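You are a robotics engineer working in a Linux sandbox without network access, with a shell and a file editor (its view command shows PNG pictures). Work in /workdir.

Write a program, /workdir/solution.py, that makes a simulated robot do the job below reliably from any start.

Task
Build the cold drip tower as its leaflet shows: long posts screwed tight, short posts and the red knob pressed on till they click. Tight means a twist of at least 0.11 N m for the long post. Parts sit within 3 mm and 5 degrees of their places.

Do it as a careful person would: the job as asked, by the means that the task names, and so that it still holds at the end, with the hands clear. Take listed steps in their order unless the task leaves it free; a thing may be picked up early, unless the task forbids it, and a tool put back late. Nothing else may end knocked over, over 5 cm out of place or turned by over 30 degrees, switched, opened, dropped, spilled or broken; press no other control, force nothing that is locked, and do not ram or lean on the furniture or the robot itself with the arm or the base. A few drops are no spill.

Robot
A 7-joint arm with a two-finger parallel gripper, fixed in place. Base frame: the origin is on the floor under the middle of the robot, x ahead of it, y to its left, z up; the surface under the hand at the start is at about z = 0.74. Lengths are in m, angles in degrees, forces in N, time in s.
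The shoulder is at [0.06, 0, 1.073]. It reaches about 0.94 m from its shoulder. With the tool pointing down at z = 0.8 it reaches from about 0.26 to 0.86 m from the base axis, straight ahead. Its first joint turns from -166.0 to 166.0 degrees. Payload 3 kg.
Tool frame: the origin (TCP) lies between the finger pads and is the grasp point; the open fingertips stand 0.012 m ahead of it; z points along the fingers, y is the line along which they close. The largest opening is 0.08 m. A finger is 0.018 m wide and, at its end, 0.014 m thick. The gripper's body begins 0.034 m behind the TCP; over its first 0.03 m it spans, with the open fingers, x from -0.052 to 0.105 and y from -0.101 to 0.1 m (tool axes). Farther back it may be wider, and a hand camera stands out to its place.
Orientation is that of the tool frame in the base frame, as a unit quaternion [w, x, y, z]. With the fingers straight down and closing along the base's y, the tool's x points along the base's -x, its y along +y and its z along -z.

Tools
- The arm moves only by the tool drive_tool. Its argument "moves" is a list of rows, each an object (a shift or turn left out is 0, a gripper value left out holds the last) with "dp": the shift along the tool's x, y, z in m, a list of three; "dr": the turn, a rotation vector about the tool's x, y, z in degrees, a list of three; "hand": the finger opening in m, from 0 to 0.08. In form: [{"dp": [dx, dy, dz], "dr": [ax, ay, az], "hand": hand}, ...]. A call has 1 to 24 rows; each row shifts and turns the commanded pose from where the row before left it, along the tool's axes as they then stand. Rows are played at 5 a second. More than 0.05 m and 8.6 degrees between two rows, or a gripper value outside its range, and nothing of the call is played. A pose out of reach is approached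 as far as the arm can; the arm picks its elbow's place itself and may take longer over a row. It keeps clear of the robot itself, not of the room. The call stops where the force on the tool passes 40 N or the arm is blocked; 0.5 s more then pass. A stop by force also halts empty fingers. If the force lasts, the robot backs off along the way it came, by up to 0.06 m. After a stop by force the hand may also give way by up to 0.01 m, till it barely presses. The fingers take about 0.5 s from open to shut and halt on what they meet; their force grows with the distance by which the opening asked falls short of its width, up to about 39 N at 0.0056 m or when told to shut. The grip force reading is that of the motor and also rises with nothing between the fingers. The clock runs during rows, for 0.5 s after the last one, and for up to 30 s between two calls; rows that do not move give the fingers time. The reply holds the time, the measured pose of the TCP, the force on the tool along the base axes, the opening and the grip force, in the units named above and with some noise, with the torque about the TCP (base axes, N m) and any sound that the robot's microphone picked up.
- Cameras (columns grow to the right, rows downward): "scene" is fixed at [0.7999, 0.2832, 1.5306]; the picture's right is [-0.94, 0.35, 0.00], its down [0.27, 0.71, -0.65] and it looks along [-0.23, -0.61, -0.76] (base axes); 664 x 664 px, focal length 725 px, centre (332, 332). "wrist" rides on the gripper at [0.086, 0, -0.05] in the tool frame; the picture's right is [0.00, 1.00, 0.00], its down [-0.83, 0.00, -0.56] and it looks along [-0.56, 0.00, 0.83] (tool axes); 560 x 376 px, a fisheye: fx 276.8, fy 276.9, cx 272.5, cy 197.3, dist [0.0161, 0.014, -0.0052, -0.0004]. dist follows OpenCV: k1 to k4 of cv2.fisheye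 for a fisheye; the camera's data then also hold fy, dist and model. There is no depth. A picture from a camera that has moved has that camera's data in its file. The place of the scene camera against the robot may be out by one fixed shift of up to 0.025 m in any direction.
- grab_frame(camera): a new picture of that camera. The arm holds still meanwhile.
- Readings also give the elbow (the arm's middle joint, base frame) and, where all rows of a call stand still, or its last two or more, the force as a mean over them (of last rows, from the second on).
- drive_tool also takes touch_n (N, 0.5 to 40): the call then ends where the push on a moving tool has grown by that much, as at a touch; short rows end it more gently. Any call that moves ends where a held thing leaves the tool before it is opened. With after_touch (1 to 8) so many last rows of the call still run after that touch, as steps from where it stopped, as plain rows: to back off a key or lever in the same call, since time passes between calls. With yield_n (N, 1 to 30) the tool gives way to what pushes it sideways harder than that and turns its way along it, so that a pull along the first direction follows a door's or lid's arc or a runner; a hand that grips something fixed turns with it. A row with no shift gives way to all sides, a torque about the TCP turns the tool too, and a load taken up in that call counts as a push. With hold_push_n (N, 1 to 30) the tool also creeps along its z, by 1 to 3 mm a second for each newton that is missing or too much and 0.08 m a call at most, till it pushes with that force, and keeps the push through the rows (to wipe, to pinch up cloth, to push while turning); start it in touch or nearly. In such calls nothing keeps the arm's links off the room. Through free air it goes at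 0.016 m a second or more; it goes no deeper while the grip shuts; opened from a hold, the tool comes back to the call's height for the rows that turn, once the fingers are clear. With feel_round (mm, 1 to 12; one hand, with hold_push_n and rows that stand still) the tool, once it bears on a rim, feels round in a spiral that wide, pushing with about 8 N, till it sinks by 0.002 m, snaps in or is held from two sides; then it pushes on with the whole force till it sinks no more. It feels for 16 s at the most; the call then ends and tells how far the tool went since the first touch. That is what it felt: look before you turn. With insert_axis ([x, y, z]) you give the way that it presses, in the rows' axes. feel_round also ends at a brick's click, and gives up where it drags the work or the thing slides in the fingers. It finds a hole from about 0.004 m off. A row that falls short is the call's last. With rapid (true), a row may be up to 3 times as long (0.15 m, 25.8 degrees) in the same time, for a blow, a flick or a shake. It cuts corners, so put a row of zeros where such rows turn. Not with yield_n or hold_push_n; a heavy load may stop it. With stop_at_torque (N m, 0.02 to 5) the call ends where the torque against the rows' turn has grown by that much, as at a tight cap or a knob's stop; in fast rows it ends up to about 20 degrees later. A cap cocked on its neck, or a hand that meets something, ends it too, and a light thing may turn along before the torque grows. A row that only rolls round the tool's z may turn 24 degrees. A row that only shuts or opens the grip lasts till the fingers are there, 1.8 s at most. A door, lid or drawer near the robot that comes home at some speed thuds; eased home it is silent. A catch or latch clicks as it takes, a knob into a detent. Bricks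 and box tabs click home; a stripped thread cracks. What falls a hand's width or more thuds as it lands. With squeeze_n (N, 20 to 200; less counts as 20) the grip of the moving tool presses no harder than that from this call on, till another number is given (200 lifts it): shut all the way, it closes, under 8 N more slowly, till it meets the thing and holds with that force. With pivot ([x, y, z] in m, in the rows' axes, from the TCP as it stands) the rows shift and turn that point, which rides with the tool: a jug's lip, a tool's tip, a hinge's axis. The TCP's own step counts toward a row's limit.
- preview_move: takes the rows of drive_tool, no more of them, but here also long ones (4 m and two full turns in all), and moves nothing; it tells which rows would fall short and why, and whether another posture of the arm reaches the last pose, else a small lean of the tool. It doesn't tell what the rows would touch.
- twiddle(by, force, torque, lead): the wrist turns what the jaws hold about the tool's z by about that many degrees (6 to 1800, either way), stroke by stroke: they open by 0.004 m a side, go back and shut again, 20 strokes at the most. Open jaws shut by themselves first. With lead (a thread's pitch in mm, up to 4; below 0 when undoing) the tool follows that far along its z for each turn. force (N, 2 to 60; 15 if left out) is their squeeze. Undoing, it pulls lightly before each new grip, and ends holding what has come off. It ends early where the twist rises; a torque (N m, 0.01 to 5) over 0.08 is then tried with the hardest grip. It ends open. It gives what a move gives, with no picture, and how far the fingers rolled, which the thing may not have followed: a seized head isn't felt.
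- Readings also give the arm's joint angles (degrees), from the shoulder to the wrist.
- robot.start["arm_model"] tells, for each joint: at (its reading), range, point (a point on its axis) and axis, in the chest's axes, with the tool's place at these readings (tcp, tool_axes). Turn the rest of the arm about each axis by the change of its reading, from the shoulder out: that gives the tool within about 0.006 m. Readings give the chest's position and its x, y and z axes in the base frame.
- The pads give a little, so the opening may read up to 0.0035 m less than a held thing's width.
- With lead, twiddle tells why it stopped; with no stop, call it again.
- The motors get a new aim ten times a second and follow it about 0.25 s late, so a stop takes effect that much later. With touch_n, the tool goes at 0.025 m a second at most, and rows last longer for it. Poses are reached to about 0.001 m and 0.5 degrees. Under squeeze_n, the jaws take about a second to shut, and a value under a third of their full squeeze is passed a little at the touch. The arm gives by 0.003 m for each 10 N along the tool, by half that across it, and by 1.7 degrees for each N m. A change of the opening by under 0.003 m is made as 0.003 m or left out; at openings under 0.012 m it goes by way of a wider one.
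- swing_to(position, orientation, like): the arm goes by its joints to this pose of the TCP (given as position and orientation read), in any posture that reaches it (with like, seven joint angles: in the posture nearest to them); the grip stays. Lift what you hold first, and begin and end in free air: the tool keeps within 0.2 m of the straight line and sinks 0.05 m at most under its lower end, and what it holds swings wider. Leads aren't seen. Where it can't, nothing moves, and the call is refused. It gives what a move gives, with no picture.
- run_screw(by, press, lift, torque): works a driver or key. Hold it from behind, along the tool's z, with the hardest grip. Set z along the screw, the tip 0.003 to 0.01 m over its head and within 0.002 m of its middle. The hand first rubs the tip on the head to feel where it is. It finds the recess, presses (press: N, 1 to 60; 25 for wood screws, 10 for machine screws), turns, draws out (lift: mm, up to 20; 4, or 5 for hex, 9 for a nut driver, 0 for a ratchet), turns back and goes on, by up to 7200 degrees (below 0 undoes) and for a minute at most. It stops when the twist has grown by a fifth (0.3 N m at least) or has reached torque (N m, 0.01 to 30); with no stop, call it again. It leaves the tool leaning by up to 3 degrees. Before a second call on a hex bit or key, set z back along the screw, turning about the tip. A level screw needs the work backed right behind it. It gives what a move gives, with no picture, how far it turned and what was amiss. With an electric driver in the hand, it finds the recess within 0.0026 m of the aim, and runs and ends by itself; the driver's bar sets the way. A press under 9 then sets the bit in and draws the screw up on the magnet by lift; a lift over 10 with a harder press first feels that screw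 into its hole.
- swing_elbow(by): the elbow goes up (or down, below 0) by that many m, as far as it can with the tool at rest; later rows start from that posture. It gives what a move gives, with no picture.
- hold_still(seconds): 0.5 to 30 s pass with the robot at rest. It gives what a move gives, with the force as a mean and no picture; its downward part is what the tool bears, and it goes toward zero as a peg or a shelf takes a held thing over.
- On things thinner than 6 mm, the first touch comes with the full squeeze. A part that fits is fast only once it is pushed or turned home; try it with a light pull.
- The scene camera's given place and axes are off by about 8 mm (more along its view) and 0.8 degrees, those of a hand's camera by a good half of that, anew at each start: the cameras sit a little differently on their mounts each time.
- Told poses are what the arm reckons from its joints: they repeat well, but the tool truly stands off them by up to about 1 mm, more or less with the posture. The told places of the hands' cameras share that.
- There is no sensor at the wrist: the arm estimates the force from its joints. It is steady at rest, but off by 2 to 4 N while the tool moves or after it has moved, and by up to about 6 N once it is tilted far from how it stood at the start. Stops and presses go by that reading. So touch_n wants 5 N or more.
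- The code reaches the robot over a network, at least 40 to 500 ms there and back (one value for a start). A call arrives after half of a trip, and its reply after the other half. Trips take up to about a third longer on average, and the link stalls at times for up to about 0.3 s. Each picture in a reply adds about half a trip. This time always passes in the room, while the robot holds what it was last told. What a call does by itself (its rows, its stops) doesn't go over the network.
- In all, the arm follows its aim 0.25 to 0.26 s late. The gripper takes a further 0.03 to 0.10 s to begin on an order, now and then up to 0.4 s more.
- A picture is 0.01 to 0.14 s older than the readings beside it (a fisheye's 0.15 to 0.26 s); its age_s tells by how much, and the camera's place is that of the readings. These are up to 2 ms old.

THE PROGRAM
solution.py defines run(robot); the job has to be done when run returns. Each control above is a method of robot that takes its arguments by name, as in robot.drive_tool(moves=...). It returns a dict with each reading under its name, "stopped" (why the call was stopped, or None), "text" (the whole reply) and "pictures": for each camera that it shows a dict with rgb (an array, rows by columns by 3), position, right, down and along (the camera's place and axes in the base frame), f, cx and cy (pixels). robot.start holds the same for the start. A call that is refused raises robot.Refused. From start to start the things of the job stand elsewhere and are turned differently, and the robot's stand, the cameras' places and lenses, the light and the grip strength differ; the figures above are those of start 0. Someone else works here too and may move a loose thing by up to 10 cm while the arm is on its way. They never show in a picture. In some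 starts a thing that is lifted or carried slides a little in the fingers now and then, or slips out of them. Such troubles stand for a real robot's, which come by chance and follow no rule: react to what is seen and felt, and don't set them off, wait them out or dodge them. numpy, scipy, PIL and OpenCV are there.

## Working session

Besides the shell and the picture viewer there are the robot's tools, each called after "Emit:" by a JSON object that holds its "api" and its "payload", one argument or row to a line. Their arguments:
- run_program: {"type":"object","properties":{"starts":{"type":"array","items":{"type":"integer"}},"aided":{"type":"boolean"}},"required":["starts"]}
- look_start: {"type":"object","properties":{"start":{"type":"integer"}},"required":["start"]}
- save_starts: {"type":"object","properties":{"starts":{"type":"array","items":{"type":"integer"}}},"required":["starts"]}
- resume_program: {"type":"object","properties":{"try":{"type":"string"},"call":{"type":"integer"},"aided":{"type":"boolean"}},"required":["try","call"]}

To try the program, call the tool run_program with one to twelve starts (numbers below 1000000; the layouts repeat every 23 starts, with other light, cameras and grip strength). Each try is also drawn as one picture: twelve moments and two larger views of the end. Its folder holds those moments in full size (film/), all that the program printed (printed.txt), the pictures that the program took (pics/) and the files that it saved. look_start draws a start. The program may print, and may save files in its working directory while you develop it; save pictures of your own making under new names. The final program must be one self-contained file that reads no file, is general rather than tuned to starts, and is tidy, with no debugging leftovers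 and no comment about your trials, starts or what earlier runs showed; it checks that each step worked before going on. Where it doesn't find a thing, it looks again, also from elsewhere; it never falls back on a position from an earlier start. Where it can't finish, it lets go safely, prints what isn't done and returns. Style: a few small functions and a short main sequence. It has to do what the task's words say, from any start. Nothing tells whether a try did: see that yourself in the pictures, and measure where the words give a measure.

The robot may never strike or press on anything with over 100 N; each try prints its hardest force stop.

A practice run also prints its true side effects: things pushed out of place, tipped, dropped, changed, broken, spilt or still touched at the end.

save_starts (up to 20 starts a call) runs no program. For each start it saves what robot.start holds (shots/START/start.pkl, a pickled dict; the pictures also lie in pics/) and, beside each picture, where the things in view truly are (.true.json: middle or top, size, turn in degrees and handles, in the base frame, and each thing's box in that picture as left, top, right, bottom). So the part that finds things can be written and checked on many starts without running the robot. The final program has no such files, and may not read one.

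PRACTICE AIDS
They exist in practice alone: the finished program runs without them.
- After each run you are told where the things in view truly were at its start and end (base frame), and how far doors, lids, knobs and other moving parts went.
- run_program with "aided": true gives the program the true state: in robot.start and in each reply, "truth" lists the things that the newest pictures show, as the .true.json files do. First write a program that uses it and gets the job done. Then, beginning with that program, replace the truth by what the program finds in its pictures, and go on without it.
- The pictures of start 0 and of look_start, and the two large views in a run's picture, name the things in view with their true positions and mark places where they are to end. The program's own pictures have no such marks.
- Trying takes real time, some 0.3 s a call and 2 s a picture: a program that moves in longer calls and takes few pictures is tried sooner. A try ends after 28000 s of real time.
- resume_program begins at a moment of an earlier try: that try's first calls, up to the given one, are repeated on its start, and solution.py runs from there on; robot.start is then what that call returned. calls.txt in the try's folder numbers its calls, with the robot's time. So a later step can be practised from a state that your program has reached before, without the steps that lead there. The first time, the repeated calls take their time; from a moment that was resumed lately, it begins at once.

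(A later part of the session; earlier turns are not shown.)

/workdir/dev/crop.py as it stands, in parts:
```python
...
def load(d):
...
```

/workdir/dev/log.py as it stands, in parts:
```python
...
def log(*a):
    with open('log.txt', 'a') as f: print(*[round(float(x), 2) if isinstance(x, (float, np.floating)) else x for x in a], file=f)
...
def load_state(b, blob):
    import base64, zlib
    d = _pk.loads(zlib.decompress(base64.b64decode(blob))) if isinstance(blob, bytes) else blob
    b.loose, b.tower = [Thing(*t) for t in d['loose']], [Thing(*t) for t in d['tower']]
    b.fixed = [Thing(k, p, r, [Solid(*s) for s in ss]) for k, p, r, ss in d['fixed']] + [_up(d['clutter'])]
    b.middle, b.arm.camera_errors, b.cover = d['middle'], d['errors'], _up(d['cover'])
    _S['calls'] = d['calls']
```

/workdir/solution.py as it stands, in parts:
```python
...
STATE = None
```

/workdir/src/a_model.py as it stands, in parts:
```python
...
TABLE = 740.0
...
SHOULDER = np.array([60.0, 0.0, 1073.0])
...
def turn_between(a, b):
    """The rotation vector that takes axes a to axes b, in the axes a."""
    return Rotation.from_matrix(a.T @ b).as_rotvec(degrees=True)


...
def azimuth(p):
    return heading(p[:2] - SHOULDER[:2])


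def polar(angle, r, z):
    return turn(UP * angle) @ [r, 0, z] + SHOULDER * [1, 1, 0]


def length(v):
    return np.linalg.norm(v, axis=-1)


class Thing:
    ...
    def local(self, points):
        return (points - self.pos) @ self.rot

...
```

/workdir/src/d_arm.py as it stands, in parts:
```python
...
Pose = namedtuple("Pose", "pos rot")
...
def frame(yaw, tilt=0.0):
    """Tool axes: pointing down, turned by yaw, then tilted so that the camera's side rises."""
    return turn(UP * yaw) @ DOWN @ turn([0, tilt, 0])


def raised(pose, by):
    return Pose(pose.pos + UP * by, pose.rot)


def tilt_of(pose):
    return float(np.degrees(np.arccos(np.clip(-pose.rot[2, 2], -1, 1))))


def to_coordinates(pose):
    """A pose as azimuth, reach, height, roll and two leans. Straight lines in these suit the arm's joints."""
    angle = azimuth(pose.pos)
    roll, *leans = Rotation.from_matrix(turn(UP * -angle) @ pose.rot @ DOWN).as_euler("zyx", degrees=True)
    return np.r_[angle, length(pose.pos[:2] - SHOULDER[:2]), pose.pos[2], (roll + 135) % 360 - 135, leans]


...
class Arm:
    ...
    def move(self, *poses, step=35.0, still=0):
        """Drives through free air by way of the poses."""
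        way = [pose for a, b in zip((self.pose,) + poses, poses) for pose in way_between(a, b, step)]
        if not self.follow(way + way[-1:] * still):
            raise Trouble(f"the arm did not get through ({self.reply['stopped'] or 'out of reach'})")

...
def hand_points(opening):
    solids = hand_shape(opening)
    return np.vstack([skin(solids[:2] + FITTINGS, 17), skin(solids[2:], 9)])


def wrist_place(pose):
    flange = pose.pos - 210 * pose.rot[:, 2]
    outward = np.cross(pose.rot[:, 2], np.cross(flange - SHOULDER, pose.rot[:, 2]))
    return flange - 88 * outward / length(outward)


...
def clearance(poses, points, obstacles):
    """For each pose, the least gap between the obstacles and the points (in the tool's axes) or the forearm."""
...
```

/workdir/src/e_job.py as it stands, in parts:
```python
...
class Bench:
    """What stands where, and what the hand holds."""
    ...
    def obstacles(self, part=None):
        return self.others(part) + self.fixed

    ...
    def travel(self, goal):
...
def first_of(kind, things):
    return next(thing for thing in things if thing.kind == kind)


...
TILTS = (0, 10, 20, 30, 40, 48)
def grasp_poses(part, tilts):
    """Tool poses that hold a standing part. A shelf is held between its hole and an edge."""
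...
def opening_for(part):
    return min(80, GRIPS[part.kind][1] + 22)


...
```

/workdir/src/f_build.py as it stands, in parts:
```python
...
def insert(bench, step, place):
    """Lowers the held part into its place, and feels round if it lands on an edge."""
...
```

```bash
cd /workdir && cat src/e_job.py
```

```text
# ---------------------------------------------------------------- the work place

# Survey poses: azimuth from the middle of the work, reach, height, roll and tilt.
SURVEY = [(-33, 490, 1000, 0, 15), (0, 520, 1000, 0, 15), (30, 530, 1000, 0, 15), (15, 620, 980, 90, 0),
          (30, 700, 1000, 180, 34), (10, 680, 980, 180, 34), (-10, 680, 980, 180, 34), (-30, 700, 1000, 180, 34),
          (-14, 580, 980, 90, 0)]
SURE = 0.2
ORIGIN = Pose(np.zeros(3), np.eye(3))


class Bench:
    """What stands where, and what the hand holds."""

    def __init__(self, robot):
        self.arm = Arm(robot)
        self.loose, self.tower, self.fixed = [], [], []
        self.held = self.grip = self.cover = self.middle = None
        _S["bench"] = self  #DEV

    def others(self, part=None):
        return [t for t in self.loose + self.tower if t is not part and t is not self.held]

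    def obstacles(self, part=None):
        return self.others(part) + self.fixed

    def carried(self):
        """Where the held part is."""
        return self.grip.moved_with(ORIGIN, self.arm.pose)

    def tool_for(self, place):
        """The tool pose that brings the held part to the place."""
        rot = place.rot @ self.grip.rot.T
        return Pose(place.pos - rot @ self.grip.pos, rot)

    def travel(self, goal):
        points, floor = hand_points(self.arm.width), TABLE + 160
        if self.held:
            points, floor = np.vstack([points, self.grip.world(skin(self.grip.solids, 9))]), TABLE
        self.arm.move(*route(self.arm.pose, goal, points, self.obstacles(), floor), still=3)
        if abs(self.arm.reply["joint angles"][2]) > 25:
            self.arm.call("swing_elbow", by=0.3)
            self.arm.move(goal, still=2)


def sweep(bench, aside=0):
    """Pictures of the whole table."""
    views = []
    for angle, r, z, roll, tilt in SURVEY:
        angle += bench.middle + aside
        pose = Pose(polar(angle, r, z), frame(angle + roll, tilt))
        while clearance([pose], hand_points(80), bench.obstacles())[0] < 20:
            pose = within_reach(raised(pose, 20))
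        bench.travel(pose)
        views.append(bench.arm.look())
    return views


def look_around(bench, spot, distance, rolls):
    """Pictures of a spot from several sides."""
    views = []
    for roll in rolls:
        axes = [frame(azimuth(spot) + roll + more, tilt) for more in (-30, -15, 0, 15, 30) for tilt in (0, 17, 34, 50)]
        poses = [Pose(spot - rot @ (CAMERA + distance * CAMERA_AXIS), rot) for rot in axes]
        pose = best_pose(poses, hand_points(bench.arm.width), bench.obstacles(), 15, roll)
        if pose:
            bench.travel(pose)
            views.append(bench.arm.look())
    return views


def correct_camera(arm, views, error):
    arm.camera_errors.append(error)
    for view in views:
        view.correct(error)


def find_parts(bench, views):
    """All the parts, and the pictures laid out over the table. Looks again from elsewhere if some are missing."""
    kinds = [kind for kind, look in LOOKS.items() for _ in range(look.count)]
    for aside in (-12, 12, None):
        overhead = Overhead(views, polar(bench.middle, 600, 0), 620)
        fits = find(kinds, overhead, [])
        log("found", [(f.thing.kind, round(f.score, 2)) for f in fits[-4:]])  #DEV
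        missing = Counter(kinds) - Counter(fit.thing.kind for fit in fits if fit.score > 0.6 * SURE)
        if not missing:
            return [fit.thing for fit in fits], overhead
        if aside:
            views += sweep(bench, aside)
    raise Trouble(f"not to be seen: {', '.join(missing)}")


def survey(bench):
    """Looks over the table, learns how the camera sits, and finds the parts and what is in the way."""
    scene = bench.arm.robot.start["pictures"]["scene"]
    eye, along = np.array(scene["position"]) * 1000, np.array(scene["along"])
    bench.middle = azimuth(eye + along * (TABLE - eye[2]) / along[2])
    views = sweep(bench)
    pairs = match_features(views)
    correct_camera(bench.arm, views, error_from_features(views, pairs))
    points, miss, sound = intersect(views, pairs, np.zeros(6))
    bench.fixed = find_leaflet(points[sound & (abs(miss) < 0.6) & (points[:, 2] > TABLE + 15)])
    parts, overhead = find_parts(bench, views)
    base, rod = first_of("base", parts), first_of("rod", parts)
    parts.append(examine(Thing("stand", rod.pos - UP * ROD_FOOT), views, parts, 2).thing)
    bench.tower, bench.loose = [base], [part for part in parts if part is not base]
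    bench.cover, clutter = find_clutter(overhead, parts + bench.fixed)
    bench.fixed.append(clutter)
    views += look_around(bench, base.middle, 170, (150, 45, -60))
    for reach in (4, 3, 2, 1.5, 1.5):
        correct_camera(bench.arm, views, error_from_edges(views, parts, reach))
    log("camera", np.sum(bench.arm.camera_errors[1:], 0))  #DEV


def first_of(kind, things):
    return next(thing for thing in things if thing.kind == kind)


def notice_moves(bench, view):
    """Follows loose parts that are no longer where they were, as far as the picture shows them."""
    for part in bench.others():
        others = bench.others(part)
        if part in bench.tower or part.kind in ("rod", "stand") or length(part.middle - view.eye) > 330:
            continue
        if view.sees(part.world(skin(part.solids, 20)), others).all() and examine(part, [view], others, 4, 3).score < SURE / 2:
            for fit in find([part.kind], Overhead([view], part.pos, 140), others):
                log("  NOTICED", part.kind, fit.score, fit.thing.pos - part.pos)  #DEV
                if fit.score > 1.5 * SURE:
                    part.take_place(fit.thing)


def find_again(bench, part):
    """Looks for a part that has gone: first near its last place, then all over the table."""
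    bench.arm.jaws(80)
    spot = np.r_[part.pos[:2], TABLE]
    views = look_around(bench, spot, 280, (0, 90, 170))
    for reach in (200, 700):
        fits = find([part.kind], Overhead(views, spot, reach), bench.others(part))
        log("  AGAIN", part.kind, [(round(f.score, 2), f.thing.pos, round(f.thing.lean)) for f in fits])  #DEV
        if fits and fits[0].score > SURE:
            return part.take_place(fits[0].thing)
        if reach < 700:
            views += sweep(bench)
    raise Trouble(f"the {part.kind} is not to be seen")


# ---------------------------------------------------------------- taking and putting down

# Where each kind is held: the height of the grasp point above its foot, and its width there.
GRIPS = {
    "coaster": (15.5, 54.6), "carafe": (42, 54), "collar": (18, 46), "long post": (97, 22),
    "large shelf": (14.5, 43.6), "amber glass": (48, 54.2), "filter": (45, 7.8), "spreader": (19.5, 54.2),
    "short post": (58, 15.2), "small shelf": (14.5, 24.8), "blue glass": (48, 58), "rod": (66, 7.2),
    "lid": (19.5, 57.8), "knob": (15, 20),
}
TILTS = (0, 10, 20, 30, 40, 48)


def grasp_poses(part, tilts):
    """Tool poses that hold a standing part. A shelf is held between its hole and an edge."""
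    height, width = GRIPS[part.kind]
    if part.round:
        spots = [(part.pos, azimuth(part.pos) + roll) for roll in range(-105, 196, 15)]
    else:
        out = [0, part.solids[0].hx - width / 2, 0]
        spots = [(part.world(turn(UP * side) @ out), heading(part.rot[:, 0]) + side + flip)
                 for side in (0, 90, 180, 270) for flip in (0, 180)]
    return [Pose(spot + UP * max(height, 2 + abs(frame(0, tilt)[2]) @ [9, 0, 12]), frame(yaw, tilt))
            for (spot, yaw), tilt in product(spots, tilts)]


def opening_for(part):
    return min(80, GRIPS[part.kind][1] + 22)


def choose_grasp(part, obstacles, least=3):
    """The best pose to take the part in: with the hand upright if there is room for that."""
    points = hand_points(opening_for(part))
    return (best_pose(grasp_poses(part, TILTS[:1]), points, obstacles, max(least, 5))
            or best_pose(grasp_poses(part, TILTS), points, obstacles, least))


def make_room(bench, part):
    """Moves aside loose parts until the hand can get at this one; gives the pose to take it in."""
    movable = [t for t in bench.loose if t is not part and t.kind not in ("rod", "stand")]
    for _ in range(5):
        pose = choose_grasp(part, bench.obstacles(part))
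        if pose:
            return pose
        pose = choose_grasp(part, [t for t in bench.obstacles(part) if t not in movable], 0)
        way = [raised(pose, by) for by in (0, 30, 70)] if pose else []
        blockers = [t for t in movable if way and clearance(way, hand_points(opening_for(part)), [t]).min() < 3]
        if pose and not blockers:
            return pose
        blocker = next((t for t in blockers if choose_grasp(t, bench.obstacles(t))), None)
        if blocker is None:
            break
        log("ROOM for", part.kind)  #DEV
        take(bench, blocker)
        set_down(bench, part)
    raise Trouble(f"the hand cannot get at the {part.kind}")


def hover_over(bench, part):
    """Brings the open hand over the part, wherever that now is; gives the pose to take it in."""
    for _ in range(4):
        pose = make_room(bench, part)
        log("take", part.kind, to_coordinates(pose), best_pose.gap)  #DEV
        bench.travel(raised(pose, 60))
        bench.arm.jaws(opening_for(part))
        view = bench.arm.look()
        fit, before = examine(part, [view], bench.others(part), 8, 6), part.at(part.pos)
        log("  seen", fit.score, fit.thing.pos - part.pos)  #DEV
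        notice_moves(bench, view)
        if fit.score > SURE:
            hand = view.hand.at(*pose).moved_with(before, fit.thing)
            part.take_place(fit.thing)
            if clearance([hand], hand_points(opening_for(part)), bench.obstacles(part))[0] > 0:
                return Pose(hand.pos, hand.rot)
        elif length(part.pos - before.pos) < 1:
            find_again(bench, part)
    raise Trouble(f"the {part.kind} does not stay where it was seen")


def take(bench, part):
    """Grips the part and lifts it."""
    arm, pose = bench.arm, hover_over(bench, part)
    arm.move(raised(pose, max(25, part.world(UP * part.height)[2] + 18 - pose.pos[2])), step=20)
    came = arm.follow(way_between(arm.pose, pose, 5.0) + [pose] * 2, touch_n=7)
    fit = examine(part, [arm.look()], bench.others(part), 3, 2)
    log("  at", arm.pose.pos - pose.pos, fit.score, (fit.thing.pos - part.pos) @ pose.rot)  #DEV
    if came and fit.score > SURE / 4:
        arm.jaws(0)
    if abs(arm.width - GRIPS[part.kind][1] + 1) > 4:
        raise Trouble(f"the {part.kind} did not come between the fingers")
    bench.held, bench.grip = part, part.moved_with(arm.pose, ORIGIN)
    arm.move(raised(arm.pose, 45), step=15)


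def check_grip(bench):
    if abs(bench.arm.width - GRIPS[bench.held.kind][1] + 1) > 5:
        raise Trouble(f"the {bench.held.kind} has slipped from the fingers")


def measure_grip(bench, view):
    """Finds in the picture how the held part sits between the fingers; it may have slid or swung."""
    check_grip(bench)
    held, tool = bench.carried(), bench.arm.pose
    near = refine(held, [view], [], (3, 3, 0.3, 1, 1, 3), (7, 5, 4, 3, 2, 2))
    swung = [held.moved_with(tool, Pose(tool.pos, tool.rot @ turn([0, a, 0]))) for a in range(-24, 25, 3)]
    shifts = lattice(14, 1.0, tool.rot[:, 0], tool.rot[:, 2]) + tool.rot[:, 1] * ((near.thing.pos - held.pos) @ tool.rot[:, 1])
    far = refine(slide(swung, [view], [], shifts), [view], [], (3,) * 6, (4, 3, 2, 2))
    old = bench.grip  #DEV
    if far.score > near.score + 0.1:
        bench.grip = far.thing.moved_with(tool, ORIGIN)
        log("  SLID", bench.grip.rot @ turn_between(old.rot, bench.grip.rot))  #DEV
    else:
        bench.grip = held.at(near.thing.pos, held.rot if held.round else near.thing.rot).moved_with(tool, ORIGIN)
    log("  grip", near.score, far.score, bench.grip.pos - old.pos)  #DEV


def bring(bench, place, above, carrier=None):
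    """Carries the held part to above the place, turned as suits the hand; gives the place so turned."""
    places = [place.at(place.pos, place.rot @ turn(UP * angle)) for angle in range(0, 360, 15 if place.round else 90)]
    pose = best_pose([bench.tool_for(p) for p in places], hand_points(bench.arm.width + 10), bench.obstacles(carrier), 0)
    if pose is None:
        raise Trouble(f"the hand cannot bring the {place.kind} to its place")
    log("bring", to_coordinates(pose), best_pose.gap)  #DEV
    bench.travel(raised(pose, above))
    return place.at(place.pos, pose.rot @ bench.grip.rot)


def let_go(bench):
    """Opens the fingers a little and draws the hand up."""
    arm = bench.arm
    bench.held.take_place(bench.carried())
    arm.jaws(13 if bench.held.kind == "filter" else GRIPS[bench.held.kind][1] + 12)
    bench.held = None
    arm.move(raised(arm.pose, 24), step=8)
    arm.move(within_reach(raised(arm.pose, 36)), step=20, still=3)


def free_spot(bench, part, shunned):
    """A bare place on the table: clear of the tower, of the shunned part, and of the arm's way to far parts."""
    def lane(thing, r):
        return length(spots - np.linspace(thing.pos, polar(azimuth(thing.pos), r, TABLE), 6)[:, None]).min(0)

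    spots = np.array([polar(bench.middle + a, r, TABLE + 10) for a in range(-54, 55, 2) for r in range(400, 760, 15)])
    far = [t for t in bench.others(part) if t is shunned or length(t.pos[:2] - SHOULDER[:2]) > 800]
    room = np.min([bench.cover.distance(spots) + 20, lane(bench.tower[0], 900) - 130]
                  + [lane(t, min(650, length(t.pos[:2] - SHOULDER[:2]))) - 80 for t in far]
                  + [t.distance(spots) for t in bench.obstacles(part)], 0) - part.radius
    merit = np.minimum(room, 60) - 0.04 * length(spots - part.pos)
    log("  spot room", room[merit.argmax()])  #DEV
    return np.r_[spots[merit.argmax(), :2], TABLE]


def set_down(bench, shunned=None):
    """Stands the held part on a free spot of the table."""
    arm, part = bench.arm, bench.held
    place = bring(bench, Thing(part.kind, free_spot(bench, part, shunned)), 25)
    measure_grip(bench, arm.look())
    arm.move(raised(bench.tool_for(place), 12), step=5)
    arm.feel_to(raised(bench.tool_for(place), -8))
    log("  down", bench.carried().pos - place.pos)  #DEV
    let_go(bench)
    fit = examine(place, [arm.look()], bench.others(part), 8, 6)
    log("  set", fit.score, fit.thing.pos - place.pos)  #DEV
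    part.take_place(fit.thing)
    if fit.score < SURE:
        find_again(bench, part)
```

```bash
cd /workdir && cat src/f_build.py; cat dev/build.py dev/log.py dev/l.sh dev/v.py dev/common.py
```

```text
# ---------------------------------------------------------------- the tower

# The leaflet's steps: the part, what it goes on, where on that, and how far it goes in.
Step = namedtuple("Step", "kind carrier offset depth")
STEPS = [
    Step("coaster", "base", (0, 0, 22), 14),
    Step("carafe", "base", (0, 0, 30), 6),
    Step("collar", "carafe", (0, 0, 54), 6),
    *[Step("long post", "base", (x, y, 22), 11) for x, y in LONG_AT],
    Step("large shelf", "base", (0, 0, 127), 14),
    Step("amber glass", "large shelf", (0, 0, -10), 20),
    Step("filter", "amber glass", (0, 0, 4), 52),
    Step("spreader", "amber glass", (0, 0, 50), 6),
    *[Step("short post", "large shelf", (x, y, 10), 11) for x, y in SHORT_AT],
    Step("small shelf", "large shelf", (0, 0, 74), 14),
    Step("blue glass", "small shelf", (0, 0, -6), 16),
    Step("rod", "blue glass", (0, 0, 3), 53),
    Step("lid", "blue glass", (0, 0, 50), 24),
    Step("knob", "rod", (0, 0, 63), 8),
]
# How far above its place a part may still be once it is in: a thread or a snap holds it up, or the ring stops the fingers.
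SLACK = {"coaster": 12.3, "long post": 6.5, "short post": 5, "knob": 4.5}


def place_of(step, tower):
    return Thing(step.kind, first_of(step.carrier, tower).world(step.offset), tower[0].rot)


def follow_tower(bench, view):
    """Brings the tower's place up to date from its topmost board; tells whether the picture shows it there."""
    board = [part for part in bench.tower if not part.round][-1]
    others = bench.others(board) + ([bench.carried()] if bench.held else [])
    fit = refine(board, [view], neighbours(board, others), (2, 2, 0.01, 0.01, 0.01, 1), (4, 3, 2, 2))
    wide = examine(board, [view], others, 9, 9)
    fit = wide if wide.score > fit.score + 0.05 else fit
    log("  tower", fit.score, fit.thing.pos[:2] - board.pos[:2], turn_between(board.rot, fit.thing.rot)[2])  #DEV
    if fit.score > 1.5 * SURE:
        shift_tower(bench, board.at(board.pos), fit.thing)
    return fit.score > 1.5 * SURE


def shift_tower(bench, old, new):
    for part in bench.tower:
        part.take_place(part.moved_with(old, new))


def find_tower(bench):
    """Looks for the tower from several sides."""
    base = bench.tower[0]
    views = look_around(bench, base.pos, 300 + bench.tower[-1].pos[2] - TABLE, (-45, 45, 135))
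    overhead = Overhead(views, base.pos, 200)
    fit = max((examine(guess, views, bench.others(base), 9) for guess in [base] + overhead.candidates("base")[:3]),
              key=lambda f: f.score)
    log("  TOWER AGAIN", fit.score, fit.thing.pos - base.pos)  #DEV
    if fit.score < SURE:
        raise Trouble("the base is not to be seen")
    spin = (turn_between(base.rot, fit.thing.rot)[2] + 45) % 90 - 45
    shift_tower(bench, base.at(base.pos), Pose(fit.thing.pos, base.rot @ turn(UP * spin)))


def fetch(bench, kind):
    """Takes a part of that kind with the hand upright; what can only be had aslant is first moved to a free spot."""
    def awkwardness(part):
        pose = choose_grasp(part, bench.obstacles(part))
        return tilt_of(pose) - min(20, *clearance([pose], hand_points(40), bench.obstacles(part))) if pose else 99

    part = min((part for part in bench.loose if part.kind == kind), key=awkwardness)
    for _ in range(3):
        take(bench, part)
        if bench.grip.lean > 177:
            return part
        set_down(bench)
    raise Trouble(f"the {kind} cannot be taken upright")


def aim(bench, step):
    """Holds the part over its place and measures both in one picture; gives the place."""
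    carrier = first_of(step.carrier, bench.tower)
    place = bring(bench, place_of(step, bench.tower), step.depth + 20, carrier)
    view, before = bench.arm.look(), carrier.at(carrier.pos)
    measure_grip(bench, view)
    if bench.grip.lean < (177 if step.kind in FASTEN else 168):
        raise Trouble(f"the {step.kind} hangs askew in the fingers")
    if not follow_tower(bench, view):
        raise Trouble("the tower is not where it was")
    if carrier.round:
        others = bench.others(carrier) + [bench.carried()]
        fit = refine(carrier, [view], others, (0.3, 0.3, 0.01, 0.01, 0.01, 0.01), (3, 2, 2))
        log("  carrier", fit.score, fit.thing.pos[:2] - carrier.pos[:2])  #DEV
        carrier.take_place(fit.thing)
    return place.moved_with(before, carrier)


def insert(bench, step, place):
    """Lowers the held part into its place, and feels round if it lands on an edge."""
    arm, slack = bench.arm, SLACK.get(step.kind, 3.3)
    arm.move(raised(bench.tool_for(place), step.depth + 8), step=4)
    arm.feel_to(Pose(arm.pose.pos + place.pos - bench.carried().pos - UP * 8, arm.pose.rot))
    log("  down", bench.carried().pos - place.pos)  #DEV
    if bench.carried().pos[2] - place.pos[2] > slack:
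        arm.follow([arm.pose] * 5, hold_push_n=8, feel_round=4)
        log("  FELT", bench.carried().pos - place.pos)  #DEV
    check_grip(bench)
    off = bench.carried().pos - place.pos
    if off[2] > slack or length(off[:2]) > 6:
        raise Trouble(f"the {step.kind} does not go into its place")


def screw_tight(arm):
    for _ in range(4):
        arm.call("twiddle", by=1440, force=15, torque=0.16, lead=1.0)
        log("  rolled", arm.reply.get("fingers rolled"))  #DEV
        if "torque asked" in (arm.reply["stopped"] or ""):
            return
    raise Trouble("the long post does not come tight")


def press_home(arm):
    for force in (28, 36):
        arm.feel_to(raised(arm.pose, -force), force)
        if any(sound in arm.reply.get("heard", "") for sound in ("snap", "click")):
            return
    raise Trouble("no click was heard")


FASTEN = {"long post": screw_tight, "short post": press_home, "knob": press_home}


def confirm(bench, step, part):
    """Checks in a picture that the part sits in its place, and counts it to the tower."""
    view, carrier = bench.arm.look(), first_of(step.carrier, bench.tower)
    part.take_place(place_of(step, bench.tower))
    follow_tower(bench, view)
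    place = place_of(step, bench.tower)
    others = [other for other in bench.others(part) if other is not carrier]
    fit = refine(place, [view], others, (1, 1, 0.3, 0.5, 0.5, 1), (4, 3, 2, 2))
    log("  placed", fit.score, fit.thing.middle - place.middle, fit.thing.lean)  #DEV
    part.take_place(place)
    if step.kind not in FASTEN and (fit.score < SURE or length(fit.thing.middle - place.middle) > 4 or fit.thing.lean > 5):
        log("  DOUBT")  #DEV
    bench.loose.remove(part)
    bench.tower.append(part)


def recover(bench):
    """After a mishap: stands a part that is still held on the table, or finds the one that fell."""
    arm, part = bench.arm, bench.held
    if part and abs(arm.width - GRIPS[part.kind][1] + 1) <= 5:
        arm.move(within_reach(raised(arm.pose, 70)), step=10)
        set_down(bench)
        find_tower(bench)
    elif part:
        let_go(bench)
        find_again(bench, part)
    else:
        arm.jaws(max(30, arm.width + 8))
        arm.move(within_reach(raised(arm.pose, 70)), step=15)


def clear_way(bench):
    """Moves aside the parts that would be hard to get at by their turn, unless the next few steps make that easier."""
    tower = list(bench.tower)
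    for step in STEPS[len(tower) - 1:]:
        tower.append(place_of(step, tower))
    order = [part.kind for part in tower]

    def grasp_after(part, count):
        waiting = [t for t in bench.loose if t is not part and t.kind not in order[:count]]
        return choose_grasp(part, tower[:count] + waiting + bench.fixed, 8)

    for part in sorted((t for t in bench.loose if t.kind not in ("rod", "stand")), key=lambda t: -t.height):
        its_turn = order.index(part.kind) + LOOKS[part.kind].count - 1
        late = grasp_after(part, its_turn)
        if late and tilt_of(late) < 25:
            continue
        now = choose_grasp(part, bench.obstacles(part), 8)
        if late and (not now or tilt_of(now) > tilt_of(late) - 15):
            continue
        if now or not grasp_after(part, min(its_turn, len(bench.tower) + 4)):
            log("CLEAR", part.kind)  #DEV
            take(bench, part)
            set_down(bench)


def mount(bench, step):
    """One step of the leaflet."""
    if len(bench.tower) in (1, 4, 8, 12):
        clear_way(bench)
    part = fetch(bench, step.kind)
    insert(bench, step, aim(bench, step))
    if step.kind in FASTEN:
        FASTEN[step.kind](bench.arm)
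    let_go(bench)
    confirm(bench, step, part)


def persist(bench, step):
    """Does the step, and begins it afresh after a mishap."""
    for _ in range(5):
        try:
            return mount(bench, step)
        except Trouble as trouble:
            log("  TROUBLE", trouble)  #DEV
            print(f"Once more, as {trouble}.")
            recover(bench)
    return mount(bench, step)


def run(robot):
    bench, done = Bench(robot), 0
    try:
        if STATE:  #DEV
            load_state(bench, STATE); done = len(bench.tower) - 1  #DEV
        if not STATE:  #DEV
            survey(bench)
        for step in STEPS[done:]:
            save_state(bench, step.kind)  #DEV
            persist(bench, step)
            done += 1
        print("The tower is built.")
    except Trouble as trouble:
        print(f"Stopped, as {trouble}. Not done: {', '.join(step.kind for step in STEPS[done:])}.")
    save_state(bench, "end")  #DEV
"""build.py final | build.py main.py [state file]"""
import sys, glob, base64, zlib
src=''.join(open(f).read() for f in sorted(glob.glob('/workdir/src/[a-y]_*.py')))
if sys.argv[1]=='final':
    src=''.join(l for l in src.splitlines(True) if '#DEV' not in l)
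else:
    src+=open('/workdir/dev/log.py').read()
    src+='STATE = %r\n'%(base64.b64encode(zlib.compress(open(sys.argv[2],'rb').read())) if len(sys.argv)>2 else None)
    if sys.argv[1]!='dev': src+=open(sys.argv[1]).read()
compile(src,'solution.py','exec'); open('/workdir/solution.py','w').write(src); print(src.count('\n'),'lines')

import pickle as _pk, time as _tm
np.set_printoptions(suppress=True, linewidth=200, precision=1)
_S = dict(n=0, calls=0, bench=None, t0=_tm.time())
def log(*a):
    with open('log.txt', 'a') as f: print(*[round(float(x), 2) if isinstance(x, (float, np.floating)) else x for x in a], file=f)
def log_call(arm, control, args):
    _S['calls'] += 1; r = arm.reply; args = {k: v for k, v in args.items() if k != 'squeeze_n'}
    with open('full.txt', 'a') as f: print('#', _S['calls'], control, {k: (len(v) if k == 'moves' else v) for k, v in args.items()}, '\n', r['text'], file=f)
    if r['stopped'] or control != 'drive_tool' or len(args) > 1 or 'hand' in args['moves'][0] or 'heard' in r:
        log('    #%d t%.0f' % (_S['calls'], r['time_s']), control[:5], {k: (len(v) if k == 'moves' else v) for k, v in args.items()}, arm.pose.pos, 'F', r['wrist_force'], 'w', arm.width, r.get('heard', '').upper(), (r['stopped'] or '')[:150])
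def _th(ts): return [(t.kind, t.pos.copy(), t.rot.copy()) for t in ts]
def log_view(v):
    _S['calls'] += 1; b = _S['bench']
    d = dict(rgb=cv2.imencode('.png', v.rgb)[1], focal=v.focal, centre=v.centre, lens=v.lens, eye=v.eye, axes=v.axes, tool=(v.hand.pos, v.hand.rot), width=b.arm.width,
             loose=_th(t for t in b.loose if t is not b.held), tower=_th(b.tower), held=_th([b.carried()] if b.held else []))
    _pk.dump(d, open('v%03d.pk' % _S['n'], 'wb')); log('    view', _S['n']); _S['n'] += 1
def _pp(c): return (np.packbits(c.gaps == 0), c.gaps.shape, c.corner, c.top)
def _up(d):
    bits, shape, corner, top = d; c = Patches.__new__(Patches)
    c.gaps = cv2.distanceTransform(1 - np.unpackbits(bits)[:shape[0] * shape[1]].reshape(shape), cv2.DIST_L2, 5) * 2.5; c.corner, c.top = corner, top
    return c
def save_state(b, tag):
    if b.cover is None: return
    d = dict(loose=_th(b.loose), tower=_th(b.tower), fixed=[(t.kind, t.pos, t.rot, [tuple(s) for s in t.solids]) for t in b.fixed[:-1]], middle=b.middle, errors=b.arm.camera_errors,
             cover=_pp(b.cover), clutter=_pp(b.fixed[-1]), calls=_S['calls'])
    _pk.dump(d, open('s%03d.st' % _S['calls'], 'wb')); log('== STATE call', _S['calls'], tag, 'real %.0f' % (_tm.time() - _S['t0']))
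def load_state(b, blob):
    import base64, zlib
    d = _pk.loads(zlib.decompress(base64.b64decode(blob))) if isinstance(blob, bytes) else blob
    b.loose, b.tower = [Thing(*t) for t in d['loose']], [Thing(*t) for t in d['tower']]
    b.fixed = [Thing(k, p, r, [Solid(*s) for s in ss]) for k, p, r, ss in d['fixed']] + [_up(d['clutter'])]
    b.middle, b.arm.camera_errors, b.cover = d['middle'], d['errors'], _up(d['cover'])
    _S['calls'] = d['calls']
#!/bin/bash
# l.sh run [from-pattern]: compact log
f=$(ls -d /workdir/runs/*$1 | tail -1)/log.txt
sed -n "/${2:-.}/,\$p" $f | sed -E "s/stopped in row [0-9]+: the force on the tool changed.*/TOUCH/; s/; the commanded pose.*//; s/stopped in row [0-9]+: //; s/ +/ /g; s/'//g; s/\[ /[/g; s/drive \{moves: 2\}.* w /jaws /; s/drive \{moves: [0-9]+, /{/; s/ t[0-9]+ / /; s/-0\. /0 /g" | grep -v "touch_n: 8}.*[0-9] *$" | grep -v swing | tr '\n' '|' | sed 's/|== /\n== /g; s/| */| /g'; echo
"""v.py run cols size view[r]... (r: raw, no overlay)"""
from common import *
d=rundir(sys.argv[1]); tiles=[]
for a in sys.argv[4:]:
    v=load_view(d,int(a.rstrip('r'))); T=v.loose+v.tower+v.held
    tiles.append(overlay(v,[] if 'r' in a else T,T,int(sys.argv[3]),label=a))
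sheet(tiles,int(sys.argv[2]))
import sys, glob, pickle, os, time
import numpy as np, cv2
sys.path.insert(0,'/workdir/dev')
np.set_printoptions(suppress=True, linewidth=170, precision=2)
for f in sorted(glob.glob('/workdir/src/[a-y]_*.py')): exec(compile(open(f).read(), f, 'exec'))
NAMES={'drip tower base':'base','cork coaster':'coaster','glass carafe':'carafe','carafe collar':'collar','amber grounds glass':'amber glass','filter disc':'filter','spreader dish':'spreader','blue water glass':'blue glass','valve rod':'rod','water glass lid':'lid','valve knob':'knob'}
def truth_things(T):
    out=[]
    for t in T:
        k=NAMES.get(t['name'],t['name'])
        if k in SHAPES: out.append(Thing(k,np.r_[t['centre'][:2],t['foot_top_z'][0]]*1000,turn(UP*t['yaw'])))
    return out
def raw_views(d):
    vs=[]
    for f in sorted(glob.glob(d+'/0*.pkl')):
        r=pickle.load(open(f,'rb'))
        if 'wrist' not in r['pictures']: continue
        l=r['last']; w,x,y,z=l['orientation']
        v=View(r['pictures']['wrist'],np.array(l['position'])*1000,Rotation.from_quat([x,y,z,w]).as_matrix(),l['grip_width']*1000)
        v.truth=truth_things(r.get('truth',[])); n=f.split('/')[-1][4:-4].replace('_',' '); v.name=NAMES.get(n,n); vs.append(v)
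    return vs
def old_views(d):
    vs=raw_views(d)
    if not os.path.exists(d+'/cal.npy'):
        import crop; crop.load(d)
    mount=(np.mean([(v.hand.pos-v.eye)@v.axes for v in vs],0),Rotation.from_matrix([v.axes.T@v.hand.rot for v in vs]).mean().as_matrix())
    for v in vs: v.correct(np.load(d+'/cal.npy'))
    return vs
def overlay(v,things,others=(),size=330,focus=None,label='',gain=1.0):
    if focus is None: x0,y0,w,h=0,0,560,376; s=size/560
    else:
        uv=v.project(focus.world(np.vstack(focus.curves(v.eye,3)))); c=(uv.max(0)+uv.min(0))/2; w=h=min(560,max(40,(uv.max(0)-uv.min(0)).max()*1.25)); x0,y0=c-w/2; s=size/w
    im=cv2.warpAffine(v.rgb[:,:,::-1].copy(),np.array([[s,0,-x0*s],[0,s,-y0*s]],float),(size,int(round(h*s))),flags=cv2.INTER_CUBIC)
    im=np.clip(im*gain,0,255).astype('u1')
    for t in things:
        own,n=v.outline(t,[o for o in others if o is not t]) if t.kind!='hand' else (np.vstack(t.curves(v.eye,2)),0)
        for p in (v.project(t.world(own))-[x0,y0])*s: cv2.circle(im,(int(p[0]*16),int(p[1]*16)),10,(0,255,0) if t.kind!='collar' else (255,0,255),-1,cv2.LINE_AA,4)
    cv2.putText(im,label,(3,12),0,.42,(0,0,255),1)
    return im
def sheet(tiles,cols,path='/tmp/a.jpg'):
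    h=max(t.shape[0] for t in tiles); tiles=[cv2.copyMakeBorder(t,0,h-t.shape[0],0,0,0) for t in tiles]
    while len(tiles)%cols: tiles.append(tiles[0]*0)
    cv2.imwrite(path,np.vstack([np.hstack(tiles[i:i+cols]) for i in range(0,len(tiles),cols)]))
def dims(kind,obs):
    """obs: list of (thing, view, others). Regress radius/height corrections per curve."""
    t=obs[0][0]; labels=[f'ring r{r.r} z{r.z}' for r in t.rings]; cen=[(r.x,r.y,True) for r in t.rings]
    for s in t.solids:
        if s.round: labels+=[f'circ r{s.hx} z{s.z0}',f'circ r{s.hx} z{s.z1}',f'side r{s.hx}',f'side r{s.hx}']; cen+=[(s.x,s.y,True)]*4
        else: labels+=[f'sq {s.hx} z{s.z0}']*4+[f'sq {s.hx} z{s.z1}']*4; cen+=[(s.x,s.y,False)]*8
    cen=np.array(cen,float); rows={}
    for t,v,others in obs:
        own,n=v.outline(t,others,1.5)
        if not len(own): continue
        ids=v.ids; uv=v.project(t.world(own)); off,cl=v.edge_offsets(uv,n,3)
        rad=own[:,:2]-cen[ids,:2]; sq=np.sign(rad)*(abs(rad)>=abs(rad).max(1)[:,None]); rad=np.where(cen[ids,2:]>0,rad/length(rad)[:,None],sq)
        J=[((v.project(t.world(own+d*.1))-uv)*n).sum(1)*10 for d in (np.c_[rad,rad[:,0]*0],UP,np.c_[np.sign(cen[ids,:2]),rad[:,0]*0])]
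        for i,r in zip(ids,np.c_[J[0],J[1],J[2],off,cl]): rows.setdefault(labels[i],[]).append(r)
    for l,r in rows.items():
        r=np.array(r); x=np.zeros(3)
        if len(r)<12: continue
        for it in range(15):
            w=r[:,4]/(1+((r[:,3]-r[:,:3]@x)/max(.4,2-it*.3))**2); x=np.linalg.solve(r[:,:3].T*w@r[:,:3]+np.eye(3)*.5,r[:,:3].T@(w*r[:,3]))
        print(f'   {kind:12s} {l:18s} n={len(r):5d} dr={x[0]:5.2f} dz={x[1]:5.2f} dpos={x[2]:5.2f} support={np.mean(r[:,4]*np.exp(-(r[:,3]-r[:,:3]@x)**2)):.2f}')
def all_truth(vs):
    T=[]
    for v in vs[::-1]:
        for t in v.truth:
            if not any(length(t.pos-u.pos)<3 or (t.kind==u.kind and 'post' not in t.kind) for u in T): T.append(t)
    return T
def surveyed(d):
    vs=[v for v in raw_views(d) if v.name=='survey']; pairs=match_features(vs); e=error_from_features(vs,pairs)
    for v in vs: v.correct(e); del v.open_area
    return vs,pairs
def load_view(d,n):
    r=pickle.load(open(f'{d}/v{n:03d}.pk','rb'))
    pic=dict(rgb=cv2.imdecode(r['rgb'],1),f=r['focal'][0],fy=r['focal'][1],cx=r['centre'][0],cy=r['centre'][1],dist=r['lens'][:-1][::-1],position=r['eye']/1000,right=r['axes'][:,0],down=r['axes'][:,1],along=r['axes'][:,2])
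    v=View(pic,*r['tool'],r['width'])
    for k in ('loose','tower','held'): setattr(v,k,[Thing(*t) for t in r[k]])
    if not v.tower:
        for e in pickle.load(open(sorted(glob.glob(d+'/s*.st'))[0],'rb'))['errors']: v.correct(e)
    return v
def rundir(a): return sorted(glob.glob(f'/workdir/runs/*{a}'))[-1]
```

```bash
cd /workdir && ls runs | tail -30 && ls runs/015*7 | head -30 && dev/l.sh 015_start7 | head -c 3000; cat dev/t7.py
```

```text
003_start1
004_start17
004_start8
005_start11
005_start17
005_start8
006_start1
006_start6
006_start9
007_start23
007_start25
007_start28
007_start30
007_start35
007_start37
007_start41
007_start43
008_start0
009_start0
010_start0
011_start0
012_start0
013_start0
014_start0
015_start20
015_start5
015_start7
calls.txt
film
film.png
full.txt
log.txt
pics
printed.txt
s029.st
s039.st
solution.py
v000.pk
v001.pk
v002.pk
v003.pk
v004.pk
v005.pk
v006.pk
v007.pk
v008.pk
v009.pk
v010.pk
v011.pk
 view 0| view 1| view 2| view 3| view 4| view 5| view 6| view 7| view 8| found [(amber glass, 0.48), (rod, 0.46), (spreader, 0.44), (carafe, 0.23)]| view 9| view 10| view 11| camera [-0.8 -0.9 0.3 -0.1 0.1 0 1.7]
== STATE call 29 coaster real 65| CLEAR spreader| TROUBLE the hand cannot get at the spreader| #30 jaws 79.9 | CLEAR spreader| TROUBLE the hand cannot get at the spreader| #32 jaws 79.9 | CLEAR spreader| TROUBLE the hand cannot get at the spreader| #34 jaws 79.9 | CLEAR spreader| TROUBLE the hand cannot get at the spreader| #36 jaws 79.9 | CLEAR spreader| TROUBLE the hand cannot get at the spreader| #38 jaws 79.9 | CLEAR spreader
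== STATE call 39 end real 77| 
"""offline: detection + grasp feasibility on the saved surveys"""
from common import *
log=lambda *a:None
for d in sys.argv[1:]:
    vs,pairs=surveyed(d); T=all_truth(vs); t0=time.time()
    o=Overhead(vs,polar(azimuth(vs[1].hand.pos),600,0),620)
    F=find([k for k,l in LOOKS.items() for _ in range(l.count)],o,[]); parts=[f.thing for f in F]
    bad=[t.kind for t in T if min(length(t.pos-p.pos) for p in parts if p.kind==t.kind)>5]
    P,miss,ok=intersect(vs,pairs,np.zeros(6)); fixed=find_leaflet(P[ok&(abs(miss)<0.6)&(P[:,2]>TABLE+15)])
    parts.append(examine(Thing("stand",first_of('rod',parts).pos-UP*ROD_FOOT),vs,parts,2).thing)
    cover,clutter=find_clutter(o,parts+fixed); t1=time.time()
    tower=[first_of('base',parts)]; loose=[p for p in parts if p is not tower[0]]
    for s in STEPS: tower.append(place_of(s,tower))
    order=[p.kind for p in tower]+['stand']; out=[]
    def desc(p,O,least):
        g=choose_grasp(p,O,least); return 'X' if g is None else '%d/%d'%(np.degrees(np.arccos(-g.rot[2,2]*.99999)),best_pose.gap)
    for p in loose[:-1]:
        built=tower[:order.index(p.kind)+LOOKS[p.kind].count-1]; wait=[q for q in loose if order.index(q.kind)>order.index(p.kind)]
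        a=desc(p,built+wait+fixed+[clutter],8)
        if not a.startswith('0/'): out.append(f"{p.kind} {a}"+(f" now {desc(p,[q for q in parts if q is not p]+fixed+[clutter],3)} noclut {desc(p,built+wait+fixed,8)}" if a=='X' else ''))
    im=np.clip(np.exp(o.mean(4,lambda t:t))*160-25,0,255).astype('u1')[:,:,::-1].copy(); im[clutter.gaps==0]=(0,0,255)
    for l in fixed[::2]:
        h=l.solids[0].hy; cv2.polylines(im,[((l.world([[0,h,-306],[0,-h,-306],[0,-h,0],[0,h,0]])[:,:2]-clutter.corner)/2.5).astype(int)],1,(255,0,0))
    for p in loose[:-1]:
        if desc(p,[q for q in parts if q is not p]+fixed+[clutter],3)=='X': cv2.putText(im,'X%d'%length(p.pos[:2]-SHOULDER[:2]),tuple(((p.pos[:2]-clutter.corner)/2.5).astype(int).tolist()),0,.5,(0,255,0))
    cv2.imwrite('/tmp/ov_%s.png'%d[-7:],im[20:-10,70:-20])
    print(d[-11:],bad,'; '.join(o for o in out if 'X' in o or '48/' in o))
```

View /workdir/start0/pics/000_scene.png

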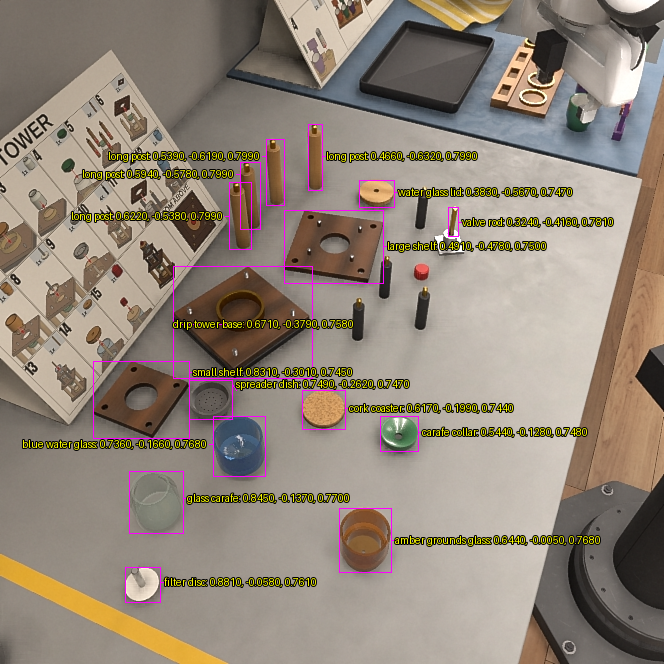

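```bash
cd /workdir && cat >> dev/common.py <<'EOF'
def fake_bench(st):
    ns={}; exec(open('/workdir/dev/log.py').read(),globals()); globals()['log']=print
    np.set_printoptions(suppress=True, linewidth=170, precision=2)
    b=Bench.__new__(Bench); b.arm=type('A',(),{})(); b.held=b.grip=None; load_state(b,pickle.load(open(st,'rb'))); return b
EOF
cat > /tmp/q.py <<'EOF'
import sys; sys.path.insert(0,'/workdir/dev')
from common import *
b=fake_bench('/workdir/runs/015_start7/s029.st')
p=first_of('spreader',b.loose); print(p.pos,length(p.pos[:2]-SHOULDER[:2]))
pts=hand_points(opening_for(p))
for g in grasp_poses(p,TILTS+(55,)):
    w=length(wrist_place(g)-SHOULDER)
    if w<730:
        gaps={getattr(o,'kind','clutter')+str(i):min(clearance([raised(g,by) for by in (0,30,70,130)],pts,[o])) for i,o in enumerate(b.obstacles(p))}
        print(to_coordinates(g)[3:],round(tilt_of(g)),round(w),round((pts@g.rot[2]).min()+g.pos[2]-TABLE),{k:round(v) for k,v in gaps.items() if v<10})
for l in b.fixed[:1]: print(l.local(p.pos), l.solids)
EOF
python /tmp/q.py; cd dev; python v.py 015_start7 2 560 4r 7r
```

```text
[776.2  518.01 740.  ] 883.8962759327004
[119.84 -35.4  -45.28] 55 728 5 {'blue glass15': -2, 'clutter24': 4}
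[143.   -33.83 -22.76] 40 722 4 {}
[139.21 -40.06 -29.04] 48 716 4 {'blue glass15': -6}
[134.81 -45.19 -35.53] 55 713 5 {'blue glass15': -18}
[162.81 -28.88  -8.5 ] 30 727 4 {}
[160.72 -38.38 -12.25] 40 715 4 {'blue glass15': 2}
[158.18 -45.88 -16.04] 48 711 4 {'blue glass15': -20, 'amber glass16': -2}
[154.96 -52.3  -20.29] 55 710 5 {'blue glass15': -29, 'amber glass16': -22}
[180. -30.  -0.] 30 724 4 {}
[180. -40.  -0.] 40 713 4 {'blue glass15': -1}
[180. -48.   0.] 48 710 4 {'blue glass15': -28, 'amber glass16': -14}
[180. -55.   0.] 55 713 5 {'blue glass15': -46, 'amber glass16': -28}
[197.19 -28.88   8.5 ] 30 727 4 {'leaflet21': 8}
[199.28 -38.38  12.25] 40 715 4 {}
[201.82 -45.88  16.04] 48 711 4 {'blue glass15': -15, 'amber glass16': -9}
[205.04 -52.3   20.29] 55 710 5 {'small shelf5': 6, 'blue glass15': -36, 'amber glass16': -13}
[ -49.07  243.   -334.32] [Solid(round=False, hx=2, hy=np.float64(226.28392055070356), z0=-306, z1=0, x=0, y=0)]
```

View /tmp/a.jpg

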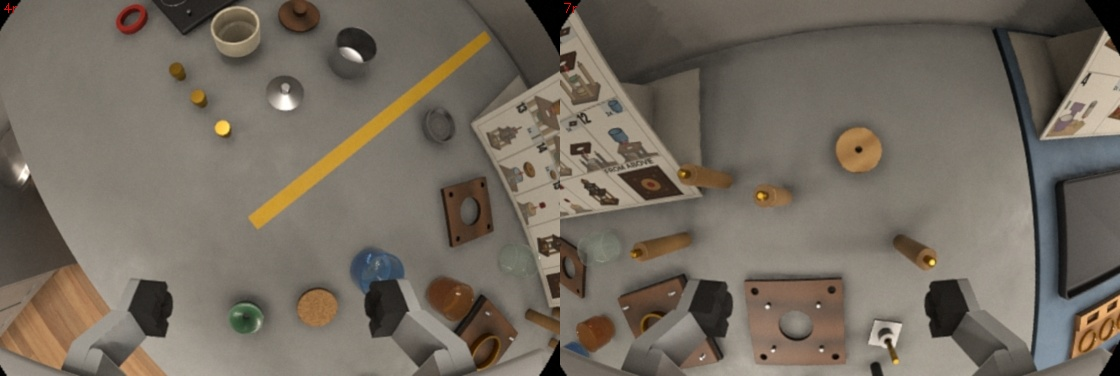

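```bash
cd /workdir && cat > dev/m20.py <<'EOF'
def run(robot):
    bench = Bench(robot); arm = bench.arm
    load_state(bench, STATE)
    p = first_of('spreader', bench.loose); a = azimuth(p.pos)
    bench.travel(Pose(polar(a, 840, 880), frame(a + 180, 40)))
    for r in (850, 870, 880, 885, 890, 893, 896, 899, 902, 905):
        pose = Pose(polar(a, r, 815), frame(a + 180, 40))
        try:
            arm.move(pose, step=10, still=3)
        except Trouble as t:
            print(t)
        print(r, round(length(wrist_place(pose) - SHOULDER), 1), arm.pose.pos - pose.pos, turn_between(arm.pose.rot, pose.rot), arm.reply['joint angles'], arm.reply['wrist_force'], arm.reply['stopped'], arm.reply['time_s'])
    print(arm.reply['text'])
EOF
python dev/build.py dev/m20.py runs/015_start7/s029.st
```

```text
1372 lines
```

Emit:
{"api": "resume_program", "payload": {
  "try": "015_start7",
  "call": 29
}}

```text
start 7: the program ran to its end; ended at 111 s after 12 calls; force stops 0; side effects: none; picture: runs/016_start7/film.png
truly, at the start (base frame, m): drip tower base middle [0.636, 0.171, 0.758], turned -77.0 degrees; cork coaster middle [0.476, 0.433, 0.744], turned -91.0 degrees; glass carafe middle [0.77, 0.26, 0.77], turned -20.0 degrees; carafe collar middle [0.395, 0.483, 0.748], turned -139.0 degrees; large shelf middle [0.632, -0.033, 0.75], turned -95.0 degrees; amber grounds glass middle [0.628, 0.322, 0.768], turned -114.0 degrees; filter disc middle [0.456, 0.265, 0.761], turned -18.0 degrees; spreader dish middle [0.774, 0.518, 0.747], turned 84.0 degrees; small shelf middle [0.74, 0.387, 0.745], turned 65.0 degrees; blue water glass middle [0.563, 0.433, 0.768], turned -22.0 degrees; valve rod middle [0.599, -0.151, 0.781], turned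 -110.0 degrees; water glass lid middle [0.85, -0.148, 0.747], turned 156.0 degrees; long post middle [0.767, 0.108, 0.799], turned 67.0 degrees; long post middle [0.839, 0.033, 0.799], turned 92.0 degrees; long post middle [0.806, -0.045, 0.799], turned 121.0 degrees; long post middle [0.724, -0.187, 0.799], turned 78.0 degrees
truly, at the end (base frame, m): drip tower base middle [0.636, 0.171, 0.758], turned -77.0 degrees; cork coaster middle [0.476, 0.433, 0.744], turned -91.0 degrees; glass carafe middle [0.77, 0.26, 0.77], turned -20.0 degrees; large shelf middle [0.632, -0.033, 0.75], turned -95.0 degrees; amber grounds glass middle [0.628, 0.322, 0.768], turned -114.0 degrees; filter disc middle [0.456, 0.265, 0.761], turned -18.0 degrees; spreader dish middle [0.774, 0.518, 0.747], turned 84.0 degrees; small shelf middle [0.74, 0.387, 0.745], turned 65.0 degrees; blue water glass middle [0.563, 0.433, 0.768], turned -22.0 degrees; valve rod middle [0.599, -0.151, 0.781], turned -110.0 degrees; water glass lid middle [0.85, -0.148, 0.747], turned 156.0 degrees; long post middle [0.767, 0.108, 0.799], turned 67.0 degrees; long post middle [0.839, 0.033, 0.799], turned 92.0 degrees; long post middle [0.806, -0.045, 0.799], turned 121.0 degrees; long post middle [0.724, -0.187, 0.799], turned 78.0 degrees; short post middle [0.475, 0.038, 0.779], turned 74.0 degrees
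850 665.6 [ 0.3 -0.3 -0.8] [-0.2  0.   0.4] [20.9, 68.0, 18.2, 66.2, -48.6, 10.4, -149.1] [-0.9, -0.5, 0.4] None 94.3
870 685.1 [-0.5 -0.2  0. ] [-0.2  0.2 -0.3] [21.2, 73.1, 21.7, 57.6, -46.0, 14.9, -154.2] [-0.6, -0.6, 0.8] None 96.3
880 694.8 [ 0.8 -0.1  0.3] [ 0.1 -0.   0.1] [22.1, 76.3, 23.0, 51.7, -44.8, 17.4, -157.1] [0.2, -1.3, 0.8] None 98.1
885 699.7 [ 0.   0.5 -0.5] [ 0.2 -0.   0. ] [22.7, 78.2, 23.8, 48.4, -44.0, 18.7, -158.8] [0.5, -0.4, 0.9] None 99.7
890 704.6 [-0.6 -0.6  0.1] [ 0.1 -0.   0.1] [23.1, 79.7, 24.6, 45.5, -43.2, 20.0, -160.4] [0.5, -0.5, 2.6] None 101.3
893 707.5 [0.6 0.6 0.3] [-0.4 -0.1 -0.4] [23.7, 82.1, 26.2, 41.4, -41.8, 21.5, -163.1] [0.7, 0.4, 1.2] None 102.9
896 710.4 [-0.6 -0.5 -0.7] [0.1 0.2 0.1] [24.3, 83.0, 26.1, 39.6, -41.6, 22.5, -163.7] [0.1, -0.8, 1.3] None 104.5
899 713.4 [0.1 0.7 0.9] [0.1 0.2 0.1] [25.6, 85.6, 27.1, 34.3, -40.2, 24.8, -166.3] [-0.4, -0.5, 1.0] None 106.1
902 716.3 [ 0.2 -0.5  0. ] [-0.1 -0.3 -0.1] [27.3, 89.2, 28.0, 27.7, -38.1, 26.5, -169.5] [-0.7, -0.8, -0.1] None 107.7
905 719.2 [-2.2 -1.1  0.5] [0.1 0.1 0.1] [32.3, 88.1, 11.7, 26.7, -16.3, 25.9, -175.3] [-0.5, -0.6, 1.6] None 110.8
time_s: 110.8
position: [0.7911, 0.5293, 0.8155]
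orientation: [-0.104, 0.894, 0.29, 0.325]
wrist_force: [-0.5, -0.6, 1.6]
mean force: [-0.45, -0.62, 1.19]
moment: [-0.2, 0.13, 0.05]
grip_width: 0.0799
finger_force: 0.1
joint angles: [32.3, 88.1, 11.7, 26.7, -16.3, 25.9, -175.3]
elbow: [0.32, 0.1839, 1.0029]
joints allow a turn about the tool's z of: [0.0, 0.0]
chest position: [-0.0, 0.0, 1.073]
chest axes: [[1.0, 0.0, 0.0], [0.0, 1.0, 0.0], [0.0, 0.0, 1.0]]
```

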